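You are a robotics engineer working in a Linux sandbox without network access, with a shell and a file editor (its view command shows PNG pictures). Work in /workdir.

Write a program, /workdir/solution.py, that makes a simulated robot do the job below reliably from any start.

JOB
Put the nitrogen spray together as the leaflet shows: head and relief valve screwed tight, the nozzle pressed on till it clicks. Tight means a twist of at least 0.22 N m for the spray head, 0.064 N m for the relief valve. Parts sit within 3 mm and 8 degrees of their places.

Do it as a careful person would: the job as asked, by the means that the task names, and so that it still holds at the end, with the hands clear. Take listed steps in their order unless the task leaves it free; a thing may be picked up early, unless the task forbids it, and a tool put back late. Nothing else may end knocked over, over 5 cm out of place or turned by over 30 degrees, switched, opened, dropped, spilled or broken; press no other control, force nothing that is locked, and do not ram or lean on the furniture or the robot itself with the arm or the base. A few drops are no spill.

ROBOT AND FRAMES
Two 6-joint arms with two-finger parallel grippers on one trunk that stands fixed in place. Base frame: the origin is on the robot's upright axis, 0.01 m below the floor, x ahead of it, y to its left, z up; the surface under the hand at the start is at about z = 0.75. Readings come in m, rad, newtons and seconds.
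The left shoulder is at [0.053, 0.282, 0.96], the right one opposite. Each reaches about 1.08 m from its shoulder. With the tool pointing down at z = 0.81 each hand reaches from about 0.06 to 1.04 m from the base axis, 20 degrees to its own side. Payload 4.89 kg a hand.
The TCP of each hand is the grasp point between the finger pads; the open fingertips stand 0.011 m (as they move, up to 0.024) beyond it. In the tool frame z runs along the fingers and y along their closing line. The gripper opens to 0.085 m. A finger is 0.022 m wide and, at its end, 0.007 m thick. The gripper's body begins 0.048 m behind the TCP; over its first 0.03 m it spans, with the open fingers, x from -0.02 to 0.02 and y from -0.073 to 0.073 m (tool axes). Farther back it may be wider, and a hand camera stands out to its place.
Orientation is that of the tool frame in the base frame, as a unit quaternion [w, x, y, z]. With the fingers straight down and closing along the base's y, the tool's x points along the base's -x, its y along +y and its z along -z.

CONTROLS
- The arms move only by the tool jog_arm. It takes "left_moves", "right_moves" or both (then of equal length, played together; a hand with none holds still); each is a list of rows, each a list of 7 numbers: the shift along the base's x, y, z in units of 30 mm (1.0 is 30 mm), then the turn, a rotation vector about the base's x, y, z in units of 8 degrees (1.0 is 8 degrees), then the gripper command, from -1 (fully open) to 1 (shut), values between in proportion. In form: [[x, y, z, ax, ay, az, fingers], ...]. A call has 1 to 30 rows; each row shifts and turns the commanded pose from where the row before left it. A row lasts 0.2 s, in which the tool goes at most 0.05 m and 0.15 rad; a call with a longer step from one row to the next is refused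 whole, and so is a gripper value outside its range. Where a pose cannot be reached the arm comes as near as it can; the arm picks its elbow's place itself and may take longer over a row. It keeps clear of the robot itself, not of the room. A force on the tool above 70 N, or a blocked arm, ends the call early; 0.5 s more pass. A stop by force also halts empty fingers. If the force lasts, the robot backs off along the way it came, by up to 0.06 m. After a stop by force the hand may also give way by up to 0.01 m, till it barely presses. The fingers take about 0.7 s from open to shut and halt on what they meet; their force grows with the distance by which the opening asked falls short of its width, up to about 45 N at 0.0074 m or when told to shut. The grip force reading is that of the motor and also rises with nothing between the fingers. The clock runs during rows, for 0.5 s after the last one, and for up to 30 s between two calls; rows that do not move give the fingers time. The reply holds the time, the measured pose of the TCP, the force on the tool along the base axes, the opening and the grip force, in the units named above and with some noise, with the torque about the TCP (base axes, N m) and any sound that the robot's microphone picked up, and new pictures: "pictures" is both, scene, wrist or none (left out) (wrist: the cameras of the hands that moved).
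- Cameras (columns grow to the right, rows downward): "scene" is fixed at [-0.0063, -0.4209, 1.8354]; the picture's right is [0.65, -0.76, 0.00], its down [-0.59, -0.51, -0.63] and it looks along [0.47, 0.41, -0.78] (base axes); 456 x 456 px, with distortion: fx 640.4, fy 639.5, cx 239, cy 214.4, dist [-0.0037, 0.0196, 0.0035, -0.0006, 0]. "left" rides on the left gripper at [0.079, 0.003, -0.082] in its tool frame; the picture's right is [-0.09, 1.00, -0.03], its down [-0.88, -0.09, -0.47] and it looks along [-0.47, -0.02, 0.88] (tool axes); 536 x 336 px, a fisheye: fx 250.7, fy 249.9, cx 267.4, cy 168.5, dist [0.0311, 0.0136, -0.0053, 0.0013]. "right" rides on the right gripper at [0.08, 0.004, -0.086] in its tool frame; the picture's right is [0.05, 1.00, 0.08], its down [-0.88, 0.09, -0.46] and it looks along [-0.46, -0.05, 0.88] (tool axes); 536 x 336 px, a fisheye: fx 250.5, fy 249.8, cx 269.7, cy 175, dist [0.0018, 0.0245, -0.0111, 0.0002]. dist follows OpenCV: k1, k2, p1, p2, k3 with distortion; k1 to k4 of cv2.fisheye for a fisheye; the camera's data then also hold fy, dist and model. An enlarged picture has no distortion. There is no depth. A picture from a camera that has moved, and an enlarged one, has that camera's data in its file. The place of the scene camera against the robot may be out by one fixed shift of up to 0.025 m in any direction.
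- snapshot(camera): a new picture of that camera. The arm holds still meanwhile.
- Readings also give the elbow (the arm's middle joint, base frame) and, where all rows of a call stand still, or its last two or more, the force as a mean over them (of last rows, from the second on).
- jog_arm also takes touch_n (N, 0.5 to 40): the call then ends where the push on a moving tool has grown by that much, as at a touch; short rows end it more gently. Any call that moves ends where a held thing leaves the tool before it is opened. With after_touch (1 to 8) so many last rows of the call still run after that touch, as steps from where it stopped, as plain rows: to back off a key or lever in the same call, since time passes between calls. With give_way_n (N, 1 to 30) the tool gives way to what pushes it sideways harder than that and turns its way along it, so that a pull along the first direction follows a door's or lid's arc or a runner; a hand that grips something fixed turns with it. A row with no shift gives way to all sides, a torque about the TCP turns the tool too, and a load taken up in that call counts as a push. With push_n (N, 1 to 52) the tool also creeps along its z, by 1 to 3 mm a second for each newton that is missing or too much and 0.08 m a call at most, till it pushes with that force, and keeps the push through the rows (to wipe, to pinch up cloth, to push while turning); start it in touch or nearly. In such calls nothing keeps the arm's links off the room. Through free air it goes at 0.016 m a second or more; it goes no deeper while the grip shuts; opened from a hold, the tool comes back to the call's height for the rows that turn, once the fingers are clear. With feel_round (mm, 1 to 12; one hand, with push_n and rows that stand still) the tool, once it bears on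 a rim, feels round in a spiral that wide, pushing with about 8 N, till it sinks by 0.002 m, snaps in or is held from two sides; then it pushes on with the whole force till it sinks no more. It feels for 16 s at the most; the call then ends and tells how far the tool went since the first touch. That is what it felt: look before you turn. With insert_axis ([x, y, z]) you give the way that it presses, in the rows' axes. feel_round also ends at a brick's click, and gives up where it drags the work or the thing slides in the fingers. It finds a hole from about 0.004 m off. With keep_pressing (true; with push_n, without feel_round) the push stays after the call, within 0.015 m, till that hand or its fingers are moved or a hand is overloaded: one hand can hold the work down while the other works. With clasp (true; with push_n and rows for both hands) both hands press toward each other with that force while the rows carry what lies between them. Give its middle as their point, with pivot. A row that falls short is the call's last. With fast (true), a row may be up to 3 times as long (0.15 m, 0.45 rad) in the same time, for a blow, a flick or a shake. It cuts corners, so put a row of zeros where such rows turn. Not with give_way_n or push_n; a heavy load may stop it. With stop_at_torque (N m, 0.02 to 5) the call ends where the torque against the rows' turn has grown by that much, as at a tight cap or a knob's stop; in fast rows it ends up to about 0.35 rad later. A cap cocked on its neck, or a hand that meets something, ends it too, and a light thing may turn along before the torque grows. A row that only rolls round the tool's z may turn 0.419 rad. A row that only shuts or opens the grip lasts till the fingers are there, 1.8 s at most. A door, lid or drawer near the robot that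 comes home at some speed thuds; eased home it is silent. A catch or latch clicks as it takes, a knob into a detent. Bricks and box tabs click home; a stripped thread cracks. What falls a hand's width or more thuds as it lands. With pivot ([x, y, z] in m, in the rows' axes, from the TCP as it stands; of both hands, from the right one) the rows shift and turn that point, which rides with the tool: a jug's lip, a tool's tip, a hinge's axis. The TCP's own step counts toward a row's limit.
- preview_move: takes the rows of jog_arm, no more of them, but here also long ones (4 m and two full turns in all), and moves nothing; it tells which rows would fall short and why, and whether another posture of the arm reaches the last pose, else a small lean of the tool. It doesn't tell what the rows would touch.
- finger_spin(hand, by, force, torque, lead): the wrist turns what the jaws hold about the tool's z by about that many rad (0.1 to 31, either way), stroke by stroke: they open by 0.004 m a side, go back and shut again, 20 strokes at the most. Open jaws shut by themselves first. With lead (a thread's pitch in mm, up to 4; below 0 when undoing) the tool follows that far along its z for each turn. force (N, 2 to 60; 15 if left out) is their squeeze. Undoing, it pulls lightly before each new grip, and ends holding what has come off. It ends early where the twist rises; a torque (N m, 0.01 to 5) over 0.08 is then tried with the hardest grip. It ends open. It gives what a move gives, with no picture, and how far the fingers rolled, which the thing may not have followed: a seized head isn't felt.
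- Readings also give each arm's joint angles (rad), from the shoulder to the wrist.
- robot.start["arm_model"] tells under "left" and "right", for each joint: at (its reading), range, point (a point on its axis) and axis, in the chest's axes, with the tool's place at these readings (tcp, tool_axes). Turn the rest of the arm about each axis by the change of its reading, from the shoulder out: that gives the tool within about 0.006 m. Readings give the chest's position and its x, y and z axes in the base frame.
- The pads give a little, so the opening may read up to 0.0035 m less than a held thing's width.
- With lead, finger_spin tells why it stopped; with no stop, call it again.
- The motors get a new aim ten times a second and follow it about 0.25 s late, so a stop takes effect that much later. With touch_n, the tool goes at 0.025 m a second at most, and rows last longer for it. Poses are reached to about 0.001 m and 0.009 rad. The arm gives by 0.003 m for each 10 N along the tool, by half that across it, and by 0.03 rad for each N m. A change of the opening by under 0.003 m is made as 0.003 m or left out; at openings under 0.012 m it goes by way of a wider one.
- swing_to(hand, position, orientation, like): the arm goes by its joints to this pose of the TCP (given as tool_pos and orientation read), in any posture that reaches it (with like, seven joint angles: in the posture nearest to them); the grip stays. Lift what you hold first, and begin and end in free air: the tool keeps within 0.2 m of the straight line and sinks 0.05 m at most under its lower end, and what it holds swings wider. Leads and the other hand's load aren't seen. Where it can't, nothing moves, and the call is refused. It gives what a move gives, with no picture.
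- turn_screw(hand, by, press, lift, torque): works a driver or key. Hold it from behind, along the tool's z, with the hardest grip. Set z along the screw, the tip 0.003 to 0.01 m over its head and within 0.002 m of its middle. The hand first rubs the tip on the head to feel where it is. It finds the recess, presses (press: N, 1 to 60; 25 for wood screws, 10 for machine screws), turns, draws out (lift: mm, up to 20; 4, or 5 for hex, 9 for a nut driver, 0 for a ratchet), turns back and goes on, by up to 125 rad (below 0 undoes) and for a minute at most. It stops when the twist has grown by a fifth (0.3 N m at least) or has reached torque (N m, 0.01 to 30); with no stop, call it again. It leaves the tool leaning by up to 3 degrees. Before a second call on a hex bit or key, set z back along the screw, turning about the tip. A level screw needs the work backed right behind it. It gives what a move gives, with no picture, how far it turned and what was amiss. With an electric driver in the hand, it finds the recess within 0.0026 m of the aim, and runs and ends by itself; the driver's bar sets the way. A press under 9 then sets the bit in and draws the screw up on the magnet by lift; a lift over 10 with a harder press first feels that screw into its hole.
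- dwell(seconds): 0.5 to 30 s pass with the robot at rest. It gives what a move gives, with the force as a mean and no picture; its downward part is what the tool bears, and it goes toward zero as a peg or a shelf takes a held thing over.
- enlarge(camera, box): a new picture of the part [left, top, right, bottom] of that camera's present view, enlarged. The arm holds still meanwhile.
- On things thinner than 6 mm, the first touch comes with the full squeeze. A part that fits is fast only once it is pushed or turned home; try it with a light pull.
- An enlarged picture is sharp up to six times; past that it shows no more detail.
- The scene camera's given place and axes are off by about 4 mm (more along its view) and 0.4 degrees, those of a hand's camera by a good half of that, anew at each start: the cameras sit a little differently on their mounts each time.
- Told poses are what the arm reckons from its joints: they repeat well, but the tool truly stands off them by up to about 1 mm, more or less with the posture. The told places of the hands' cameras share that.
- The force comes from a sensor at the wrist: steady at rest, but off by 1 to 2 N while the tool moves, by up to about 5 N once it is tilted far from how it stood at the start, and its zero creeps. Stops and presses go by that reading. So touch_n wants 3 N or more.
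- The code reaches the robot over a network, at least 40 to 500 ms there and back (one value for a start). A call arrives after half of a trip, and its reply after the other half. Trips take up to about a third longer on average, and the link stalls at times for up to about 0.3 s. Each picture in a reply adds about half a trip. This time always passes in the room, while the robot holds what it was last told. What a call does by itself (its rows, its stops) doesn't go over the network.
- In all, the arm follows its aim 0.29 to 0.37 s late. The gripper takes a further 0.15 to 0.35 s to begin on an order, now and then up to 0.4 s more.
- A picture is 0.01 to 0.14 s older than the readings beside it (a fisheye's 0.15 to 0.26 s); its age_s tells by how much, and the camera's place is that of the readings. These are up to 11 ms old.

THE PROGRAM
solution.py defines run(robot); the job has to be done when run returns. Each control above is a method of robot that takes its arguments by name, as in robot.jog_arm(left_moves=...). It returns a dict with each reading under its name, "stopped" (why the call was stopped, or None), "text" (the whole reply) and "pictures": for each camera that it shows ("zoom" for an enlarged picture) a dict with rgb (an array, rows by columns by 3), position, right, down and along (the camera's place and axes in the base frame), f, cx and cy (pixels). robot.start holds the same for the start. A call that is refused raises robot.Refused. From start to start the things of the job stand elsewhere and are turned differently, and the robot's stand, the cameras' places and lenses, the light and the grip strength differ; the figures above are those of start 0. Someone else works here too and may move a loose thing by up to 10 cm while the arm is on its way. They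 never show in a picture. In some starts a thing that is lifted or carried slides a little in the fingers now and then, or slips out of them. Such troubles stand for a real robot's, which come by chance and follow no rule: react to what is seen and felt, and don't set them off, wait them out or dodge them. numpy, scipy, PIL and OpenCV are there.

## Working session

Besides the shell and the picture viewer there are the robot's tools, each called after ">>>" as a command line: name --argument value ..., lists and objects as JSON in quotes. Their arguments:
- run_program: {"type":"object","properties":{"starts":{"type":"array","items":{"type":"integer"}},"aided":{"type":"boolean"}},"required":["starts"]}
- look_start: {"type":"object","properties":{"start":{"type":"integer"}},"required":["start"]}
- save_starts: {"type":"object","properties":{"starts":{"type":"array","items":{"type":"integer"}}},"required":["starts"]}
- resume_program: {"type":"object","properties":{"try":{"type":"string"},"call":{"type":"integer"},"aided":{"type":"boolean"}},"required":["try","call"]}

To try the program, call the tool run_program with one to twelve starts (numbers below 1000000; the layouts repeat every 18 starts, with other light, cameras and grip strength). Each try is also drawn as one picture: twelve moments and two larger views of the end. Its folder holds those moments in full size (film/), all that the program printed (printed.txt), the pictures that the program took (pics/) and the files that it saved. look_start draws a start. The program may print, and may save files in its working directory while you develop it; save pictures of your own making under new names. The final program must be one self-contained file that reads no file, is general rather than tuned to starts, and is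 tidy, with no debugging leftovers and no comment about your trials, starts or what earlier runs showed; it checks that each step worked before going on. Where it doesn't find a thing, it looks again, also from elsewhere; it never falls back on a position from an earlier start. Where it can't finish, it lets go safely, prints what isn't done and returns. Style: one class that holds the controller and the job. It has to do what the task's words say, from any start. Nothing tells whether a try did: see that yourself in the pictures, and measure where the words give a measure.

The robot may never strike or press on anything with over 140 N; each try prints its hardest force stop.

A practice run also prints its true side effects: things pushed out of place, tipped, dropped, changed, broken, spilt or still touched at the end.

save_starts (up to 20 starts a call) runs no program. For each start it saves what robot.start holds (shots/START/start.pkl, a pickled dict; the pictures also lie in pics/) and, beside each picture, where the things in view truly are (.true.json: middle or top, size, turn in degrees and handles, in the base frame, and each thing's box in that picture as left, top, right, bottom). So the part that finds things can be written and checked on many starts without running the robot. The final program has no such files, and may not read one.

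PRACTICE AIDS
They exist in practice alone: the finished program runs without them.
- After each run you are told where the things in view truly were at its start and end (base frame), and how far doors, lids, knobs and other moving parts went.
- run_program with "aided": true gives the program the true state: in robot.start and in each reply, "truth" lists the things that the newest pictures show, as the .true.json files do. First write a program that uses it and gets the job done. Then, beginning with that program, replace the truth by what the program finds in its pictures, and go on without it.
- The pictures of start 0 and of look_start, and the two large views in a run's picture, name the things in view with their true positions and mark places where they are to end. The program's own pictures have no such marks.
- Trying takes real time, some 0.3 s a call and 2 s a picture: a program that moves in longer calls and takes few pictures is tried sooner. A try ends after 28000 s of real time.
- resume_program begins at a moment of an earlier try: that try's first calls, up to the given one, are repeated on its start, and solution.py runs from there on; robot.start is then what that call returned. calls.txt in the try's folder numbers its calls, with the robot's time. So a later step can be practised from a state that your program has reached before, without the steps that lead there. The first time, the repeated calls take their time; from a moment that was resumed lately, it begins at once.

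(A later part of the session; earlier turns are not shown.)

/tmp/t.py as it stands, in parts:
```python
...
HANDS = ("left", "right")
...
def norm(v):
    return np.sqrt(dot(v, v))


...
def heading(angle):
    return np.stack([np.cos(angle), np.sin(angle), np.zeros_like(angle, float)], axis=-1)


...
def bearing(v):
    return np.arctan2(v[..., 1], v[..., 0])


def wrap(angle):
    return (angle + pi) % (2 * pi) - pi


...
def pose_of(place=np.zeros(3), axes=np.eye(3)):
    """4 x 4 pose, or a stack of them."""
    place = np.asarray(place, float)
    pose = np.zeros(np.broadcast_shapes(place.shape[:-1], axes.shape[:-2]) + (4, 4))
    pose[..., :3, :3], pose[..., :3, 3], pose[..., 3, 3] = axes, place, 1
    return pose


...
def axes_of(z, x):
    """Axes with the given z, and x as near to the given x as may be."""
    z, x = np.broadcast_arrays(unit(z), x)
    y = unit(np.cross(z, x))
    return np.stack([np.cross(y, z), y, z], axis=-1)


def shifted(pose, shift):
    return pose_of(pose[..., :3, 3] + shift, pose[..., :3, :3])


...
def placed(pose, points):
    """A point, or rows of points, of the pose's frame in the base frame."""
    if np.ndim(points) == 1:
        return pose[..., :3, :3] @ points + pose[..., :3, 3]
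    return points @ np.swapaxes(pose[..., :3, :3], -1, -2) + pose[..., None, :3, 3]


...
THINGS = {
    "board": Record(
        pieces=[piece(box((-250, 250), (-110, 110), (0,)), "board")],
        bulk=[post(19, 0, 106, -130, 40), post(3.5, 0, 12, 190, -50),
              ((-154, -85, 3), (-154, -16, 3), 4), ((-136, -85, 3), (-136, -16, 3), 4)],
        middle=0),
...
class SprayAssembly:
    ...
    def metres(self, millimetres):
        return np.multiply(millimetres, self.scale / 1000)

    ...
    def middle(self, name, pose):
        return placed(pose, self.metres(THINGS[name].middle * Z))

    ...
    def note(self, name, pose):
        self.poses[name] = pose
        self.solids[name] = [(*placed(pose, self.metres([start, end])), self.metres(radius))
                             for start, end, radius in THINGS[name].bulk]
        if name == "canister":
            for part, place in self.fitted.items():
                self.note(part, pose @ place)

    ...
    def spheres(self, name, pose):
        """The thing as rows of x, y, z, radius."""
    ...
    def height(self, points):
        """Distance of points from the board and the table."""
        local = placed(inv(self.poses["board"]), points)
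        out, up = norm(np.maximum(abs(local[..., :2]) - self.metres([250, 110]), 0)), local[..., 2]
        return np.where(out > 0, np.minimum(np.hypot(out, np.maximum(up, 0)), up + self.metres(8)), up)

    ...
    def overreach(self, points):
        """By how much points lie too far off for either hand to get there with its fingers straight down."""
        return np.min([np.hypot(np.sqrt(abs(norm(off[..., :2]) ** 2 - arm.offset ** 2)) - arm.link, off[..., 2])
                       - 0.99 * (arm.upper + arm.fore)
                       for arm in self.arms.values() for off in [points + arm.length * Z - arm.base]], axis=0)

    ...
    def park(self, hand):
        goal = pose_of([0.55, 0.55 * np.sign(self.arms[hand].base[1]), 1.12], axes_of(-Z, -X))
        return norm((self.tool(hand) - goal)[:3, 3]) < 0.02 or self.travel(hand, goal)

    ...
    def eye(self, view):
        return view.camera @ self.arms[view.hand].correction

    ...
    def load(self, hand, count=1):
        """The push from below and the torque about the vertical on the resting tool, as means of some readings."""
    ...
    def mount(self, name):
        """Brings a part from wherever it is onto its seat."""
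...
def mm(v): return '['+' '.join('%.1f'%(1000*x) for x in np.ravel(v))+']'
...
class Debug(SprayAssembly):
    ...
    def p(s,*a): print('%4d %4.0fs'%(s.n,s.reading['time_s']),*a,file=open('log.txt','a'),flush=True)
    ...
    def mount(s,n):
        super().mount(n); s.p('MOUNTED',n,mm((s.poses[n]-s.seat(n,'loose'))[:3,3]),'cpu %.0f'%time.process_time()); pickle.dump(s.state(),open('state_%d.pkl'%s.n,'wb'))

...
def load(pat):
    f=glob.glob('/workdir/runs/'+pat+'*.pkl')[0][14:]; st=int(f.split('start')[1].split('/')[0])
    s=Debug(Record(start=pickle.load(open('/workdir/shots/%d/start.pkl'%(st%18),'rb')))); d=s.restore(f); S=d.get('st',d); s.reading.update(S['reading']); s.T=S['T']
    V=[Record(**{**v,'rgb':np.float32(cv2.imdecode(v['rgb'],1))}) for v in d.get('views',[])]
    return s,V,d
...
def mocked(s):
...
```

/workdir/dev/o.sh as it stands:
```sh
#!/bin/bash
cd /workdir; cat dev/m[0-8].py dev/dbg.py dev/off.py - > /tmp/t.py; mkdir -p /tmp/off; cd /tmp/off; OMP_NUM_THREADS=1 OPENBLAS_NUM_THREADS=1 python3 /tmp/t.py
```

```bash
cd /workdir/dev; cat m2.py
```

```text
    # ---------------------------------------------------------------- pictures

    def zoom(self, hand, point, size):
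        """A view from the hand's camera round a point, about size metres wide."""
        lens = self.arms[hand].lens
        ray = placed(inv(self.tool(hand) @ self.arms[hand].mount), point)
        middle = [lens["cx"], lens["cy"]] + lens["f"] * unit(ray[:2]) * np.arctan2(norm(ray[:2]), ray[2])
        limit = np.array(lens["rgb"].shape[1::-1])
        half = int(np.clip(lens["f"] * np.arctan(size / 2 / norm(ray)), 43, limit.min() / 2))
        left, top = np.clip(middle.astype(int) - half, 0, limit - 2 * half).tolist()
        reply = self.call("enlarge", camera=hand, box=[left, top, left + 2 * half, top + 2 * half])
        picture = reply["pictures"]["zoom"]
        near = [each for each in HANDS if each == hand or norm(self.tool(each)[:3, 3] - point) < 0.2]
        return Record(
            hand=hand, camera=camera_pose(picture), f=picture["f"], middle=np.array([picture["cx"], picture["cy"]]),
            rgb=cv2.GaussianBlur(np.float32(picture["rgb"]), (0, 0), 0.8), tints={},
            grippers=[piece(placed(self.tool(each), corners)).faces
                      for each in near for corners in hand_boxes(self.width(each))])

    def viewpoints(self, hand, point, distance, rises=(72, 55, 38), ignore=()):
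        """Tool poses from which the camera looks at the point, their lines of sight, and how cramped each line is."""
        sights = directions(12, rises)
        steps = np.linspace(0.015, distance, 40)[:, None]
        ray = point + steps[..., None] * sights
        room = np.minimum(self.gap(ray, ignore), self.arm_gap(OTHER[hand], ray)) / np.minimum(steps / 2, 0.025)
        cramped = 1 - np.clip(room.min(axis=0), -0.5, 1)
        axes = axes_of(-directions(6, (70, 52, 35))[:, None], heading(angles(12))).reshape(-1, 3, 3)
        local = -sights @ axes
        inward = np.arctan2(-local[..., 0], local[..., 2])
        which, sight = np.nonzero((inward > radians(2)) & (inward < radians(21)) & (abs(local[..., 1]) < 0.42))
        poses = pose_of(point + distance * sights[sight] - axes[which] @ self.arms[hand].mount[:3, 3], axes[which])
        usable = (self.posture(hand, poses).slack > 0.05) & (poses[:, 2, 3] > self.floor + 0.11)
        return poses[usable], sights[sight][usable], cramped[sight][usable]

    def look_round(self, hand, point, size, ignore=()):
        """Close views of a point from three sides."""
        poses, sights, cramped = self.viewpoints(hand, point, 0.23, ignore=ignore)
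        penalty, views = 3 * cramped + self.random.uniform(0, 0.2, len(poses)), []
        for _ in range(3):
            index = self.go_to_best(hand, poses, self.effort(hand, poses) + penalty)
            if index is None:
                break
            views.append(self.zoom(hand, point, size))
            penalty += 8 * np.maximum(0.75 - norm(sights - sights[index]), 0)
        return views

    def balance_white(self, hand, views):
        """Takes the brighter half of wide views, which is table, for neutral."""
        colours = np.vstack([view.rgb[::6, ::6].reshape(-1, 3) for view in views]) + 1
        colours = colours[colours.max(axis=1) < 250]
        colours = colours[colours.sum(axis=1) > np.median(colours.sum(axis=1))]
        self.arms[hand].white = np.median(colours / colours.mean(axis=1, keepdims=True), axis=0)

    def tint(self, view, name):
        """How much each pixel has the named colour, from 0 to 1."""
        if name not in view.tints:
            red, green, blue = np.moveaxis(np.log(view.rgb / self.arms[view.hand].white + 12), -1, 0)
            warm, yellow, bright = red - green, green - blue, np.maximum(np.maximum(red, green), blue)
            measure = {
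                "brass": lambda: np.minimum(yellow - 0.3, 0.4 + 0.2 * yellow - warm),
                "red": lambda: warm - 0.25 * np.maximum(yellow, 0) - 0.33,
                "blue": lambda: -1.5 * (yellow + 0.4 * warm + 0.38),
                "board": lambda: -3 * (yellow + warm + 0.16),
                "dark": lambda: (np.percentile(bright[::4, ::4], 60) - bright - 0.6) / 3,
            }[name]()
            view.tints[name] = np.float32(np.clip(0.5 + 2 * measure, 0, 1))
        return view.tints[name]

    def eye(self, view):
        return view.camera @ self.arms[view.hand].correction

    def project(self, view, points):
        eye = self.eye(view)
        ray = (points - eye[:3, 3]) @ eye[:3, :3]
        return view.middle + view.f * ray[..., :2] / np.maximum(ray[..., 2:], 1e-3)

    def rays(self, view, pixels):
        return unit(np.insert((pixels - view.middle) / view.f, 2, 1, axis=-1) @ self.eye(view)[:3, :3].T)

    def sees(self, view, points, ignore=()):
        """Whether each point is in the picture, clear of the grippers and of the things not to be ignored."""
        pixels, eye = self.project(view, points), self.eye(view)[:3, 3]
        seen = ((pixels > 3) & (pixels < np.array(view.rgb.shape[1::-1]) - 4)).all(axis=1)
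        for faces in view.grippers:
            seen[seen] = ~hidden_by(faces, eye, points[seen])
        ray = points[seen] + np.geomspace(0.003, 0.13, 12)[:, None, None] * unit(eye - points[seen])
        seen[seen] = self.gap(ray, ignore).min(axis=0) > -0.001
        return seen

    def vote(self, views, points, tint, ignore=()):
        """Per view and point: 1 where the picture has the tint there, 0 where not, NaN where it is not seen."""
        votes = np.full((len(views), len(points)), np.nan)
        for row, view in zip(votes, views):
            seen = self.sees(view, points, ignore)
            column, line = np.round(self.project(view, points[seen])).astype(int).T
            row[seen] = self.tint(view, tint)[line, column] > 0.5
        return votes

    def clouds(self, views, tint, low, high, step, radius, ignore=()):
        """Clusters of the cells between two corners that have the tint in the views; the densest first."""
        cells = [np.zeros((0, 3))]
        for view in views:
            eye = self.eye(view)[:3, 3]
            far = norm((low + high) / 2 - eye)
            skip = max(1, int(0.8 * step * view.f / far))
            rays = self.rays(view, skip * np.argwhere(self.tint(view, tint)[::skip, ::skip] > 0.5)[:, ::-1])
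            for distance in np.arange(0.05, far + norm(high - low) / 2, step):
                points = eye + distance * rays
                cells.append(points[((points > low) & (points < high)).all(axis=1)])
        shape = ((high - low) / step).astype(int) + 1
        numbers = np.unique(np.ravel_multi_index(((np.vstack(cells) - low) / step).astype(int).T, shape))
        cells = low + step * (np.column_stack(np.unravel_index(numbers, shape)) + 0.5)
        hits = sum(ndimage.map_coordinates(self.tint(view, tint), self.project(view, cells).T[::-1], order=0) > 0.5
                   for view in views)
        cells = cells[hits >= 2]
        votes = self.vote(views, cells, tint, ignore)
        needed = np.maximum(2, 0.7 * np.isfinite(votes).sum(axis=0))
        cells = cells[(np.nansum(votes, axis=0) >= needed) & (self.gap(cells, ignore) > 0.002)]
        while len(cells) > 5:
            some = cells[::1 + len(cells) // 500]
            centre = some[KDTree(some).query_ball_point(some, radius, return_length=True).argmax()]
            for _ in range(3):
                cloud = cells[norm(cells - centre) < radius]
                centre = cloud.mean(axis=0)
            yield cloud
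            cells = cells[norm(cells - centre) > radius + 0.015]

    # ---------------------------------------------------------------- fitting shapes to pictures

    def whole(self, name):
        return [name, *self.fitted] if name == "canister" else [name]

    def outline(self, view, name, pose, count=None):
        """Per piece, of the first count: its tint, visible points of its outline and their normals in the picture."""
        eye = placed(inv(pose), self.eye(view)[:3, 3]) / self.scale
        pieces, points, normals, owners = self.shapes[name][:count], [], [], []
        for index, part in enumerate(pieces):
            if part.outlined:
                pixels = self.project(view, placed(pose, self.scale * part.points))
                loop = cv2.convexHull(np.float32(pixels), returnPoints=False)[:, 0]
                loop = np.append(loop, loop[0])
                sides = np.diff(pixels[loop], axis=0)
                length = np.append(0, np.cumsum(norm(sides)))
                stops = np.linspace(0, length[-1], int(np.clip(length[-1] / 6, 8, 80)) + 2)[1:-1]
                points += [np.stack([np.interp(stops, length, part.points[loop, k]) for k in range(3)], axis=1)]
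                normals += [unit(sides[np.searchsorted(length, stops) - 1] @ [[0, -1], [1, 0]])]
                owners += [index] * len(stops)
        points, normals, owners = np.vstack(points), np.vstack(normals), np.array(owners)
        seen = self.sees(view, placed(pose, self.scale * points), self.whole(name))
        for index, part in enumerate(pieces):
            if part.faces is not None:
                others = seen & (owners != index)
                seen[others] = ~hidden_by(part.faces, eye, points[others])
        return [(pieces[index].tint, self.scale * points[seen & (owners == index)], normals[seen & (owners == index)])
                for index in np.unique(owners[seen])]

    def edges(self, view, outline, pose, reach):
        """Rows of outline point, normal, the picture's edge along that normal, and its weight: 0 if there is none."""
        rows = [np.zeros((0, 7))]
        for tint, points, normals in outline:
            span = int(np.clip(reach * view.f / norm(placed(pose, points[0]) - view.camera[:3, 3]), 4, 100))
            steps = np.arange(-span - 1, span + 2)
            pixels = self.project(view, placed(pose, points))
            across = pixels[:, None] + steps[:, None] * normals[:, None]
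            aside = 1.5 * (normals @ [[0, 1], [-1, 0]])[:, None]
            colour = sum(sample(view.rgb, across + k * aside) for k in (-1, 0, 1)) / 3
            strength = norm(colour[:, 2:] - colour[:, :-2]) / (norm(colour.mean(axis=1))[:, None] + 40)
            if tint:
                amount = sample(self.tint(view, tint), across)
                fall = ndimage.uniform_filter1d(amount[:, :-2] - amount[:, 2:], 5, axis=1)
                strength = (strength + 0.5 * fall) * np.clip(fall / 0.06, 0, 1)
            best = 1 + (strength * np.exp(-(steps[1:-1] / span) ** 2))[:, 1:-1].argmax(axis=1)
            before, peak, after = (strength[np.arange(len(best)), best + k] for k in (-1, 0, 1))
            fine = np.clip((after - before) / np.maximum(4 * peak - 2 * before - 2 * after, 1e-6), -1, 1)
            rows.append(np.column_stack([points, normals, dot(normals, pixels) + best - span + fine,
                                         (peak > 0.035) * (1.0 if tint else 0.4)]))
        return np.vstack(rows)

    def misfit(self, view, pose, rows):
        return dot(rows[:, 3:5], self.project(view, placed(pose, rows[:, :3]))) - rows[:, 5]

    def fit(self, name, pose, views, freedom=ANY_WAY, reaches=(4, 3, 2, 1.2, 0.7, 0, 0), count=None):
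        """Moves the pose till the outline lies on the pictures' edges, sought within each reach (mm) in turn.

        Gives the pose and its match: the share of the outline that lies on edges.
        """
        for turn, reach in enumerate(reaches):
            if turn % 3 == 0:
                outlines = [self.outline(view, name, pose, count) for view in views]
            found = [self.edges(view, outline, pose, reach / 1000) for view, outline in zip(views, outlines)]
            trust, pivot = np.vstack(found)[:, 6], self.middle(name, pose)
            if np.count_nonzero(trust) < 8:
                return Record(pose=pose, match=0.0)
            errors, slopes = [], []
            for view, rows in zip(views, found):
                errors += [self.misfit(view, pose, rows)]
                pull = np.column_stack([self.misfit(view, shifted(pose, 1e-5 * axis), rows) - errors[-1]
                                        for axis in (X, Y, Z)])
                slopes += [1e5 * np.hstack([pull, np.cross(placed(pose, rows[:, :3]) - pivot, pull) / 0.02])]
            errors, slopes, step = np.concatenate(errors), np.vstack(slopes) @ freedom.T, np.zeros(len(freedom))
            for _ in range(4):
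                weights = trust / (1 + ((errors + slopes @ step) / max(1.0, 1.5 * reach)) ** 2)
                step = -np.linalg.solve(slopes.T * weights @ slopes + 1e6 * np.eye(len(freedom)),
                                        slopes.T @ (weights * errors))
            motion = step @ freedom
            pose = pose_of(pivot + motion[:3], turned(motion[3:] / 0.02)) @ shifted(pose, -pivot)
        return Record(pose=pose, match=np.mean((trust > 0) * np.exp(-((errors + slopes @ step) / 2.5) ** 2)))

    def guesses(self, name, views, near):
        """Rough poses of a loose part, from where its colour shows near a point."""
        thing = THINGS[name]
        reach = self.metres(35 + 0.6 * thing.span)
        low, high = np.maximum(near - reach, [-9, -9, self.floor - 0.008]), near + reach
        radius = {"valve": 0.016, "nozzle": 0.016}.get(name, self.metres(0.7 * thing.span))
        clouds = self.clouds(views, thing.pieces[0].tint, low, high, 0.003 if name == "head" else 0.002, radius, [name])
        for cloud in itertools.islice(clouds, 2):
            if name == "tube":
                a, b = cloud[self.random.integers(len(cloud), size=(2, 100))]
                on_line = norm(np.cross(cloud[:, None] - a, unit(b - a + 1e-9))) < 0.004
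                lengths = [len(np.unique((cloud[on] @ unit(way) / 0.004).round())) for on, way in zip(on_line.T, b - a)]
                rod = cloud[on_line[:, np.argmax(lengths + 0.001 * on_line.sum(axis=0))]]
                centre = rod.mean(axis=0)
                longest = np.linalg.svd(rod - centre, full_matrices=False)[2][0]
                yield [pose_of(centre + tip * way, axes_of(way, X + 0.1 * Y)) for way in (longest, -longest)
                       for along in [(rod - centre) @ way]
                       for tip in (along.min(), *along.max() - self.metres([89, 116]))]
            else:
                ways = directions(4, [65]) if name == "ring" else np.vstack([directions(10, [0]), -Z])
                poses = pose_of(cloud.mean(axis=0) - self.metres(thing.middle) * ways, axes_of(ways, X + Z))
                if name == "head":
                    level = max(self.floor - poses[0, 2, 3], 0) * Z
                    poses = np.concatenate([poses, shifted(poses[0], level + 0.011 * heading(angles(6)))])
                yield poses

    def spill(self, name, pose, views):
        """Share of the outline of the part's coloured body beyond which that colour goes on, as on a plug's lead."""
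        beyond = [[False]]
        for view in views:
            for tint, points, normals in self.outline(view, name, pose, 1):
                margin = 0.002 * view.f / norm((pose - view.camera)[:3, 3])
                pixels = self.project(view, placed(pose, points)) + margin * normals
                beyond.append(sample(self.tint(view, tint), pixels[None])[0] > 0.5)
        return np.concatenate(beyond).mean()

    def belief(self, name, views, fit):
        """A fit's match, lessened where the part would be mostly hidden, inside something, or a bit of a look-alike."""
        if name == "canister" or self.is_at_seat(name, fit.pose):
            return fit.match
        points, radii = np.hsplit(self.spheres(name, fit.pose), [3])
        seen = np.mean([self.sees(view, points, [name]) for view in views])
        room = np.minimum(self.height(points), self.gap(points, set(PARTS) - set(self.fitted))) - radii[:, 0]
        spill = 0 if name == "head" else self.spill(name, fit.pose, views)  # its shadow is as dark as the head
        return fit.match * min(seen / 0.65, 1) * (room.min() > -0.005) * max(1 - 3 * spill, 0)

    def recognise(self, name, views, guesses, freedom=ANY_WAY):
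        """The most believable fit that any of the rough poses leads to."""
        def best(fits, count):
            fits = [Record(pose=fit.pose, match=self.belief(name, views, fit)) for fit in fits]
            return sorted(fits, key=lambda fit: -fit.match)[:count]

        if name in ("head", "nozzle"):
            bodies = [self.fit(name, pose, views, reaches=(9, 7, 5, 3, 2, 1), count=1) for pose in guesses]
            start = self.middle(name, guesses[0])
            body = max(bodies, key=lambda fit: fit.match - (norm(self.middle(name, fit.pose) - start) > 0.025)).pose
            guesses = [body, body @ pose_of(self.metres(1.9 * THINGS[name].middle * Z), axes_of(-Z, X))]
        if {"head", "nozzle"} & set(self.whole(name)):
            fits = [self.fit(name, pose, views, freedom, (4, 2, 1))
                    for body in guesses for pose in spun(body, angles(30))]
        else:
            fits = [self.fit(name, pose, views, freedom, (7, 5, 3, 2, 1)) for pose in guesses]
        return best([self.fit(name, fit.pose, views, freedom) for fit in best(fits, 4)], 1)[0]
```

```bash
cd /workdir/dev; for f in far.py cramp.py mc.py t7.py t8.py; do echo "## $f"; cat $f | cut -c1-240; done; python3 - <<'E'
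import json,glob
for f in sorted(glob.glob('/workdir/shots/*/pics/*scene*.true.json'))[:40]:
    d=json.load(open(f)); d=d if isinstance(d,list) else d.get('things',d)
    for t in d:
        if 'leaflet' in t['name']: print(f.split('/')[3],{k:v for k,v in t.items() if k not in ('name','box')})
E
```

```text
## far.py
import multiprocessing as mp
def job(a):
    st,x,y=a
    s,V,d=load(sorted(glob.glob('/workdir/runs/031_start%d/*pick_ring.pkl'%st))[0][14:-4]); m=mocked(s); L=[]; s.p=lambda *a:L.append(' '.join(str(x)[:60] for x in a))
    sh=np.array([x,y,0])-s.poses['canister'][:3,3]*[1,1,0]
    for h in HANDS: s.rise(h,.1); s.park(h)
    for n in list(s.poses): s.note(n,shifted(s.poses[n],sh))
    s.leaflet[:,3]+=s.leaflet[:,:3]@sh
    done=[]
    try:
        if hasattr(s,'draw_canister_near'): s.draw_canister_near()
        for n in PARTS: m.turn=0; s.fit_part(n); done.append(n)
    except RuntimeError as e: done.append(str(e))
    return a,done,s.n,s.poses['canister'][:2,3].round(3),sum('put down' in l for l in L)
with mp.Pool(2) as p: [print(*r,flush=True) for r in p.imap(job,CASES)]
## cramp.py
import multiprocessing as mp
def job(k):
    rng=np.random.default_rng(k); st=[5,6,7,8,9,10,11,12,13,14,15,17][k%12]; name=['nozzle','valve','tube','ring','head'][(k//12)%5]
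    fs=sorted(glob.glob('/workdir/runs/031_start%d/*pick_%s.pkl'%(st,name)))[0]
    s,V,d=load(fs[14:-4]); body=s.spheres(name,np.eye(4))
    while True:
        rise=radians(THINGS[name].rests[0]); a=rng.uniform(0,2*pi)
        P=pose_of(s.poses['canister'][:3,3]+rng.uniform(-.16,.16,3)*[1,1,0],axes_of(np.cos(rise)*heading(a)+np.sin(rise)*Z,heading(a+pi/2)*rng.choice([1,-1])))
        pts=placed(P,body[:,:3]); P=shifted(P,(s.floor-s.height(pts*(1-Z)+s.floor*Z)-pts[:,2]+body[:,3]).max()*Z)
        g=(s.gap(placed(P,body[:,:3]),[name])-body[:,3]).min()
        if 0<g<.03: break
    s.note(name,P); t=time.time()
    def G(P): return len(s.grasps(name,P)) or len(s.grasps(name,P,0,range(-40,41,10),-.003))
    n=G(P)
    if n: return name,g,'ok'
    t=time.time(); S=s.shoves(name); t=time.time()-t
    t=(mm(placed(inv(s.poses['board']),s.middle(name,P))[:2]),mm(placed(inv(s.poses['board']),s.poses['canister'][:3,3])[:2]),mm((s.middle(name,P)-s.poses['canister'][:3,3])[:2]),[n for n in s.solids if n!=name and (s.gap(placed(P,body[:,:3
    if not S: return name,g,'NO SHOVE',st,t
    P2=shifted(P,.8*S[0][2])
    return name,g,'shove ok' if G(P2) else 'shove then none',st,t
with mp.Pool(2) as p: R=p.map(job,range(240))
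import collections
print(sorted(collections.Counter((r[0],r[2]) for r in R).items()))
[print(r[0],round(r[1]*1000),*r[2:]) for r in R if 'ok' not in r[2]]
## mc.py
import multiprocessing as mp
F=[f for f in sorted(glob.glob('/workdir/runs/03[01]_start*/0[78]_pick_ring.pkl'))]
def job(k,show=False):
    rng=np.random.default_rng(k); t=time.time()
    s,V,d=load(F[k%len(F)][14:-4]); m=mocked(s); L=[]; s.p=lambda *a:L.append(' '.join(str(x)[:60] for x in a)); s.st=lambda h,t:L.append(t)
    for h in HANDS: s.rise(h,.1); s.park(h)
    sh=rng.uniform(-.04,.04,3)*[1,1.5,0]
    for n in list(s.poses): s.note(n,shifted(s.poses[n],sh))
    s.leaflet[:,3]+=s.leaflet[:,:3]@sh
    for n in PARTS[1:]: s.solids.pop(n,None)
    for name in PARTS[1:]:
        body=s.spheres(name,np.eye(4))
        while True:
            rise=radians(THINGS[name].rests[0]); a=rng.uniform(0,2*pi)
            xy=[rng.uniform(-.2,.21),rng.uniform(.03,.13) if name in('head','tube') else rng.uniform(-.15,.02),0]
            P=pose_of(placed(s.poses['board'],np.array(xy)),axes_of(np.cos(rise)*heading(a)+np.sin(rise)*Z,heading(a+pi/2)*rng.choice([1,-1]))); P=shifted(P,P[:3,3]-s.middle(name,P))
            pts=placed(P,body[:,:3]); P=shifted(P,(s.floor-s.height(pts*(1-Z)+s.floor*Z)-pts[:,2]+body[:,3]).max()*Z)
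            if (s.gap(placed(P,body[:,:3]),[name])-body[:,3]).min()>(.005 if name in('head','tube') else .014) and s.overreach(s.middle(name,P)+.03*Z)<.018: break
        s.note(name,P)
    done=0; err=''
    try:
        s.draw_canister_near()
        for n in PARTS: m.turn=0; s.fit_part(n); done+=1
    except RuntimeError as e:
        b=s.spheres(n,s.poses[n]); err='%s at %s g%.0f o%.0f can %s'%(e,mm(placed(inv(s.poses['board']),s.middle(n,s.poses[n]))[:2]),1000*(s.gap(b[:,:3],[n])-b[:,3]).min(),1000*s.overreach(s.middle(n,s.poses[n])+.03*Z),s.poses['canister'][:
    except Exception: err=traceback.format_exc(limit=-2)
    if show: print('\n'.join(L)); return s
    return k,err,sum('put down' in l for l in L),sum('shove to' in l for l in L),sum('no route' in l for l in L),round(time.time()-t)
def mc(ks):
    R=[]
    with mp.Pool(2) as p:
        for r in p.imap_unordered(job,ks):
            R.append(r)
            if r[1] or r[2]>5 or r[5]>40: print(*r,flush=True)
    print(len(R),'runs',sum(bool(r[1]) for r in R),'failed',sum(r[3]>0 for r in R),'shoved',np.bincount([r[2] for r in R]))
## t7.py

def run(robot):
    T={t['name']:t for t in robot.start.get('truth') or []}
    s,_=resumed(robot,'044_start50/state_398.pkl' if T['spray head']['centre'][1]<-.07 else '044_start52/state_346.pkl')
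    s.T=T; s.track_canister=lambda *a:True
    def sync():
        s.call('snapshot',camera='scene')
        s.fitted={}
        for n in ('canister','ring','head','valve'):
            t=s.T[NAMES[n]]; P=spun(np.eye(4),radians(t['yaw'])); s.note(n,shifted(P,np.array(t['centre'])-placed(P,s.metres(CEN[n]))))
        s.solids.pop('tube',None)
        print('yaw canister/head/valve',[s.T[NAMES[n]]['yaw'] for n in ('canister','head','valve')])
    try:
        for name,step,push,count in (('valve',-2,11,12),('head',-1,45,10)):
            sync(); grips=(2,pi/2) if name=='head' else (72,)
            hand=max(s.nearer_first(s.poses[name][:3,3]),key=lambda h:min(s.strokes(name,h,*grips)[1].max(),1))
            poses,back,on=s.strokes(name,hand,*grips)
            free=s.take_hold(name,hand,poses[np.minimum(back,on+1).argmax()],8)
            s.follow(hand,[],rest=5,push_n=push); out=[]
            for k in range(count):
                s.follow(hand,[spun(s.tool(hand),radians(step))],rest=0,push_n=push)
                out.append('%.2f'%(-(s.load(hand).torque-free.torque)))
            print('UNDO',name,' '.join(out)); s.ease(hand,free); s.let_go(hand,s.crown(name)[2]); s.zoom(hand,s.poses[name][:3,3],.3)
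        sync()
    except Exception: print(traceback.format_exc(limit=-2))
## t8.py

def run(robot):
    r=robot.start; h='left' if r['left_finger_force']>10 else 'right'
    print(h,r[h+'_contact_force'],r[h+'_wrist_torque'])
    def yaw(r): w,x,y,z=r[h+'_orientation']; return np.degrees(bearing(Rotation.from_quat([x,y,z,w]).as_matrix()[:,0]))
    y0=yaw(r)
    def step(deg,rest=0,push=45):
        r=robot.jog_arm(**{h+'_moves':[[0,0,0,0,0,-deg/8,1]]+[[0,0,0,0,0,0,1]]*rest},push_n=push)
        return '%.1f:%.2f%s'%(y0-yaw(r),r[h+'_wrist_torque'][2],''.join(l for l in r['text'].split('\n') if 'heard' in l))
    print('still',*[step(0) for _ in range(5)])
    print('still long',*[step(0,4) for _ in range(3)])
    for k in range(5): print('on',step(1),step(0),step(0))
    print('back',*[step(-.5) for _ in range(20)])
    print('on, resting',*[step(1,3) for _ in range(10)])
10 {'centre': [0.485, -0.063, 0.874], 'size': [0.398, 0.183, 0.252], 'yaw': 94.0, 'tilt': 0, 'foot_top_z': [0.748, 0.999]}
11 {'centre': [0.429, -0.069, 0.864], 'size': [0.417, 0.191, 0.263], 'yaw': 88.0, 'tilt': 0, 'foot_top_z': [0.733, 0.996]}
13 {'centre': [0.487, -0.098, 0.881], 'size': [0.419, 0.192, 0.265], 'yaw': 84.0, 'tilt': 0, 'foot_top_z': [0.749, 1.013]}
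15 {'centre': [0.498, -0.065, 0.871], 'size': [0.403, 0.185, 0.255], 'yaw': 95.0, 'tilt': 0, 'foot_top_z': [0.744, 0.998]}
17 {'centre': [0.506, -0.07, 0.869], 'size': [0.418, 0.192, 0.264], 'yaw': 87.0, 'tilt': 0, 'foot_top_z': [0.737, 1.001]}
2 {'centre': [0.448, 0.04, 0.87], 'size': [0.389, 0.178, 0.246], 'yaw': 87.0, 'tilt': 0, 'foot_top_z': [0.747, 0.993]}
3 {'centre': [0.477, -0.071, 0.874], 'size': [0.418, 0.192, 0.264], 'yaw': 94.0, 'tilt': 0, 'foot_top_z': [0.742, 1.007]}
4 {'centre': [0.461, -0.088, 0.87], 'size': [0.418, 0.192, 0.264], 'yaw': 103.0, 'tilt': 0, 'foot_top_z': [0.738, 1.002]}
5 {'centre': [0.453, 0.094, 0.872], 'size': [0.411, 0.188, 0.26], 'yaw': 88.0, 'tilt': 0, 'foot_top_z': [0.742, 1.001]}
7 {'centre': [0.475, 0.025, 0.866], 'size': [0.42, 0.193, 0.265], 'yaw': 91.0, 'tilt': 0, 'foot_top_z': [0.733, 0.998]}
8 {'centre': [0.473, 0.092, 0.874], 'size': [0.417, 0.191, 0.263], 'yaw': 96.0, 'tilt': 0, 'foot_top_z': [0.742, 1.006]}
```

```bash
cd /workdir/dev; nproc; cat > foot.py <<'E'
import multiprocessing as mp, collections
def job(k,show=False):
    rng=np.random.default_rng(k); st=72+k%12; name=NM[(k//12)%len(NM)]; t=time.time()
    s,V,d=load(sorted(glob.glob('/workdir/runs/054_start%d/*pick_%s.pkl'%(st,name)))[0][14:-4]); body=s.spheres(name,np.eye(4))
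    m=mocked(s); L=[]; s.p=lambda *a:L.append(' '.join(str(x)[:60] for x in a)); s.st=lambda h,t:L.append(t)
    for h in HANDS: s.rise(h,.1); s.park(h)
    n,al=s.leaflet[0],s.leaflet[1,:3]; mid=(s.leaflet[1,3]-s.leaflet[2,3])/2
    rise=radians(THINGS[name].rests[0]); a=rng.uniform(0,2*pi); u=rng.uniform(-.19,.19)
    P=pose_of(al*(mid+u),axes_of(np.cos(rise)*heading(a)+np.sin(rise)*Z,heading(a+pi/2)*rng.choice([1,-1])))
    pts=placed(P,body[:,:3]); P=shifted(P,(s.floor-s.metres(8)-pts[:,2]+body[:,3]).max()*Z)
    g=(placed(P,body[:,:3])@n[:3]-n[3]+.002-body[:,3]).min(); P=shifted(P,-g*n[:3]*(1-Z)/norm(n[:2])**2)
    s.note(name,P); err=''
    try: s.mount(name)
    except RuntimeError as e: err='FAIL'
    except Exception: err=traceback.format_exc(limit=-2)
    if show: print('\n'.join(L))
    return k,name,'far' if n[0]<0 else 'near',err,P[:2,3].round(2),round(np.degrees(wrap(a-bearing(n[:3])))),'o%.0f'%(1000*s.overreach(s.middle(name,P)+.03*Z)),sum('DISLODGE' in l for l in L),sum('shove to' in l for l in L),sum('fetch grip 0.000' in l for l in L),round(time.time()-t)
def mc(ks):
    with mp.Pool(4) as p: R=p.map(job,ks,1)
    print(sorted(collections.Counter((r[1],r[2],r[3],min(r[7],2)) for r in R).items()))
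    for r in R:
        if r[3] or r[7]>1: print(*r)
E
(cat foot.py; echo "NM=['nozzle','valve','tube','nozzle']; mc(range(96))") | timeout 560 ./o.sh | tail -50
```

```text
2
[(('nozzle', 'far', '', 0), 13), (('nozzle', 'far', '', 2), 1), (('nozzle', 'far', 'FAIL', 2), 2), (('nozzle', 'near', '', 0), 28), (('nozzle', 'near', 'FAIL', 2), 4), (('tube', 'far', '', 0), 7), (('tube', 'far', 'FAIL', 2), 1), (('tube', 'near', '', 0), 14), (('tube', 'near', 'FAIL', 2), 2), (('valve', 'far', '', 0), 2), (('valve', 'far', '', 1), 2), (('valve', 'far', 'FAIL', 2), 4), (('valve', 'near', '', 0), 7), (('valve', 'near', '', 1), 3), (('valve', 'near', '', 2), 5), (('valve', 'near', 'FAIL', 2), 1)]
1 nozzle far FAIL [0.79 0.15] -7 o-150 12 0 0 7
7 nozzle near FAIL [ 0.63 -0.12] -137 o-283 12 0 0 4
13 valve far FAIL [0.78 0.11] 120 o-123 12 0 0 14
14 valve near  [0.54 0.11] -58 o-334 2 2 0 12
15 valve near  [ 0.6  -0.19] -115 o-343 2 2 0 10
18 valve far FAIL [0.87 0.04] -53 o-37 4 4 3 22
20 valve near FAIL [0.57 0.14] 94 o-342 12 0 0 12
23 valve near  [ 0.53 -0.12] -108 o-371 4 4 0 15
31 tube near FAIL [0.57 0.19] -36 o-299 12 0 0 8
44 nozzle near FAIL [0.56 0.22] 38 o-379 12 12 0 5
49 nozzle far FAIL [0.81 0.01] -61 o-72 11 11 0 9
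56 nozzle near FAIL [0.59 0.31] -105 o-377 12 0 0 2
61 valve far FAIL [0.8  0.08] -56 o-114 12 0 0 15
62 valve near  [ 0.55 -0.04] -137 o-309 4 4 0 19
66 valve far FAIL [0.86 0.03] 135 o-21 3 3 3 20
70 valve near  [ 0.6  -0.14] 133 o-314 2 2 0 10
78 tube far FAIL [0.84 0.12] -46 o-136 12 0 0 8
79 tube near FAIL [0.57 0.19] -30 o-297 12 0 0 7
90 nozzle far  [0.87 0.03] -63 o-28 3 3 2 6
92 nozzle near FAIL [0.58 0.29] -150 o-394 12 0 0 4
```

```bash
cd /workdir/dev; cat <<'E' | timeout 560 ./o.sh | tail -50
for r in sorted(glob.glob('/workdir/runs/0[45]4_start*')):
    r=r[14:]
    if not glob.glob('/workdir/runs/'+r+'/*pick_ring.pkl'): continue
    s,V,d=load(sorted(glob.glob('/workdir/runs/'+r+'/*pick_ring.pkl'))[0][14:-4]); t=s.T.get('nitrogen spray leaflet')
    if not t: continue
    L=s.leaflet; c=np.array(t['centre']); w,dp,h=t['size']; n=heading(radians(t['yaw']-90)); n*=np.sign(n@L[0,:3]); al=np.cross(n,Z)
    foot=[c+n*dp/2-h/2*Z+k*al*w/2 for k in (1,-1)]
    print(r,'scale %.3f w/scale %.3f'%(s.scale,w/s.scale),'ends',mm([L[1,3]-foot[0]@L[1,:3],L[2,3]-foot[1]@L[2,:3]]),'foot',mm([L[0,3]-f@L[0,:3] for f in foot]),'lean %.1f'%np.degrees(np.arcsin(L[0,2])),'board gap',mm([s.height(f+.008*Z) for f in (foot[0],(foot[0]+foot[1])/2,foot[1])]), 'x %.2f'%(foot[0][0]/2+foot[1][0]/2))
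E
```

```text
054_start72 scale 0.989 w/scale 0.405 ends [32.7 28.2] foot [4.0 7.7] lean 30.0 board gap [7.4 7.4 7.4] x 0.82
054_start73 scale 0.946 w/scale 0.432 ends [22.1 21.1] foot [5.8 4.9] lean 30.1 board gap [7.2 7.2 7.2] x 0.82
054_start74 scale 0.931 w/scale 0.418 ends [43.5 81.5] foot [4.4 5.3] lean 30.3 board gap [8.1 8.1 8.1] x 0.54
054_start75 scale 1.000 w/scale 0.418 ends [24.9 18.4] foot [5.4 3.0] lean 29.8 board gap [8.1 8.1 8.1] x 0.57
054_start76 scale 0.927 w/scale 0.451 ends [16.2 25.6] foot [7.4 4.7] lean 30.4 board gap [8.3 8.3 8.3] x 0.55
054_start77 scale 0.962 w/scale 0.427 ends [30.4 61.9] foot [2.9 5.5] lean 29.6 board gap [8.3 8.3 8.3] x 0.55
054_start78 scale 0.931 w/scale 0.451 ends [37.3 13.5] foot [6.2 5.6] lean 29.9 board gap [7.7 7.7 7.7] x 0.90
054_start79 scale 0.999 w/scale 0.421 ends [15.8 17.1] foot [6.1 2.6] lean 30.0 board gap [8.2 8.2 8.2] x 0.57
054_start80 scale 0.994 w/scale 0.420 ends [16.4 61.0] foot [6.8 3.9] lean 30.1 board gap [8.2 8.2 8.2] x 0.57
054_start81 scale 0.951 w/scale 0.439 ends [18.4 15.1] foot [3.5 6.1] lean 30.0 board gap [8.6 8.6 8.6] x 0.88
054_start82 scale 0.963 w/scale 0.413 ends [32.5 37.1] foot [4.2 5.8] lean 30.2 board gap [7.7 7.7 7.7] x 0.58
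054_start83 scale 0.999 w/scale 0.418 ends [16.1 19.2] foot [5.0 3.2] lean 29.9 board gap [8.3 8.3 8.3] x 0.52
```

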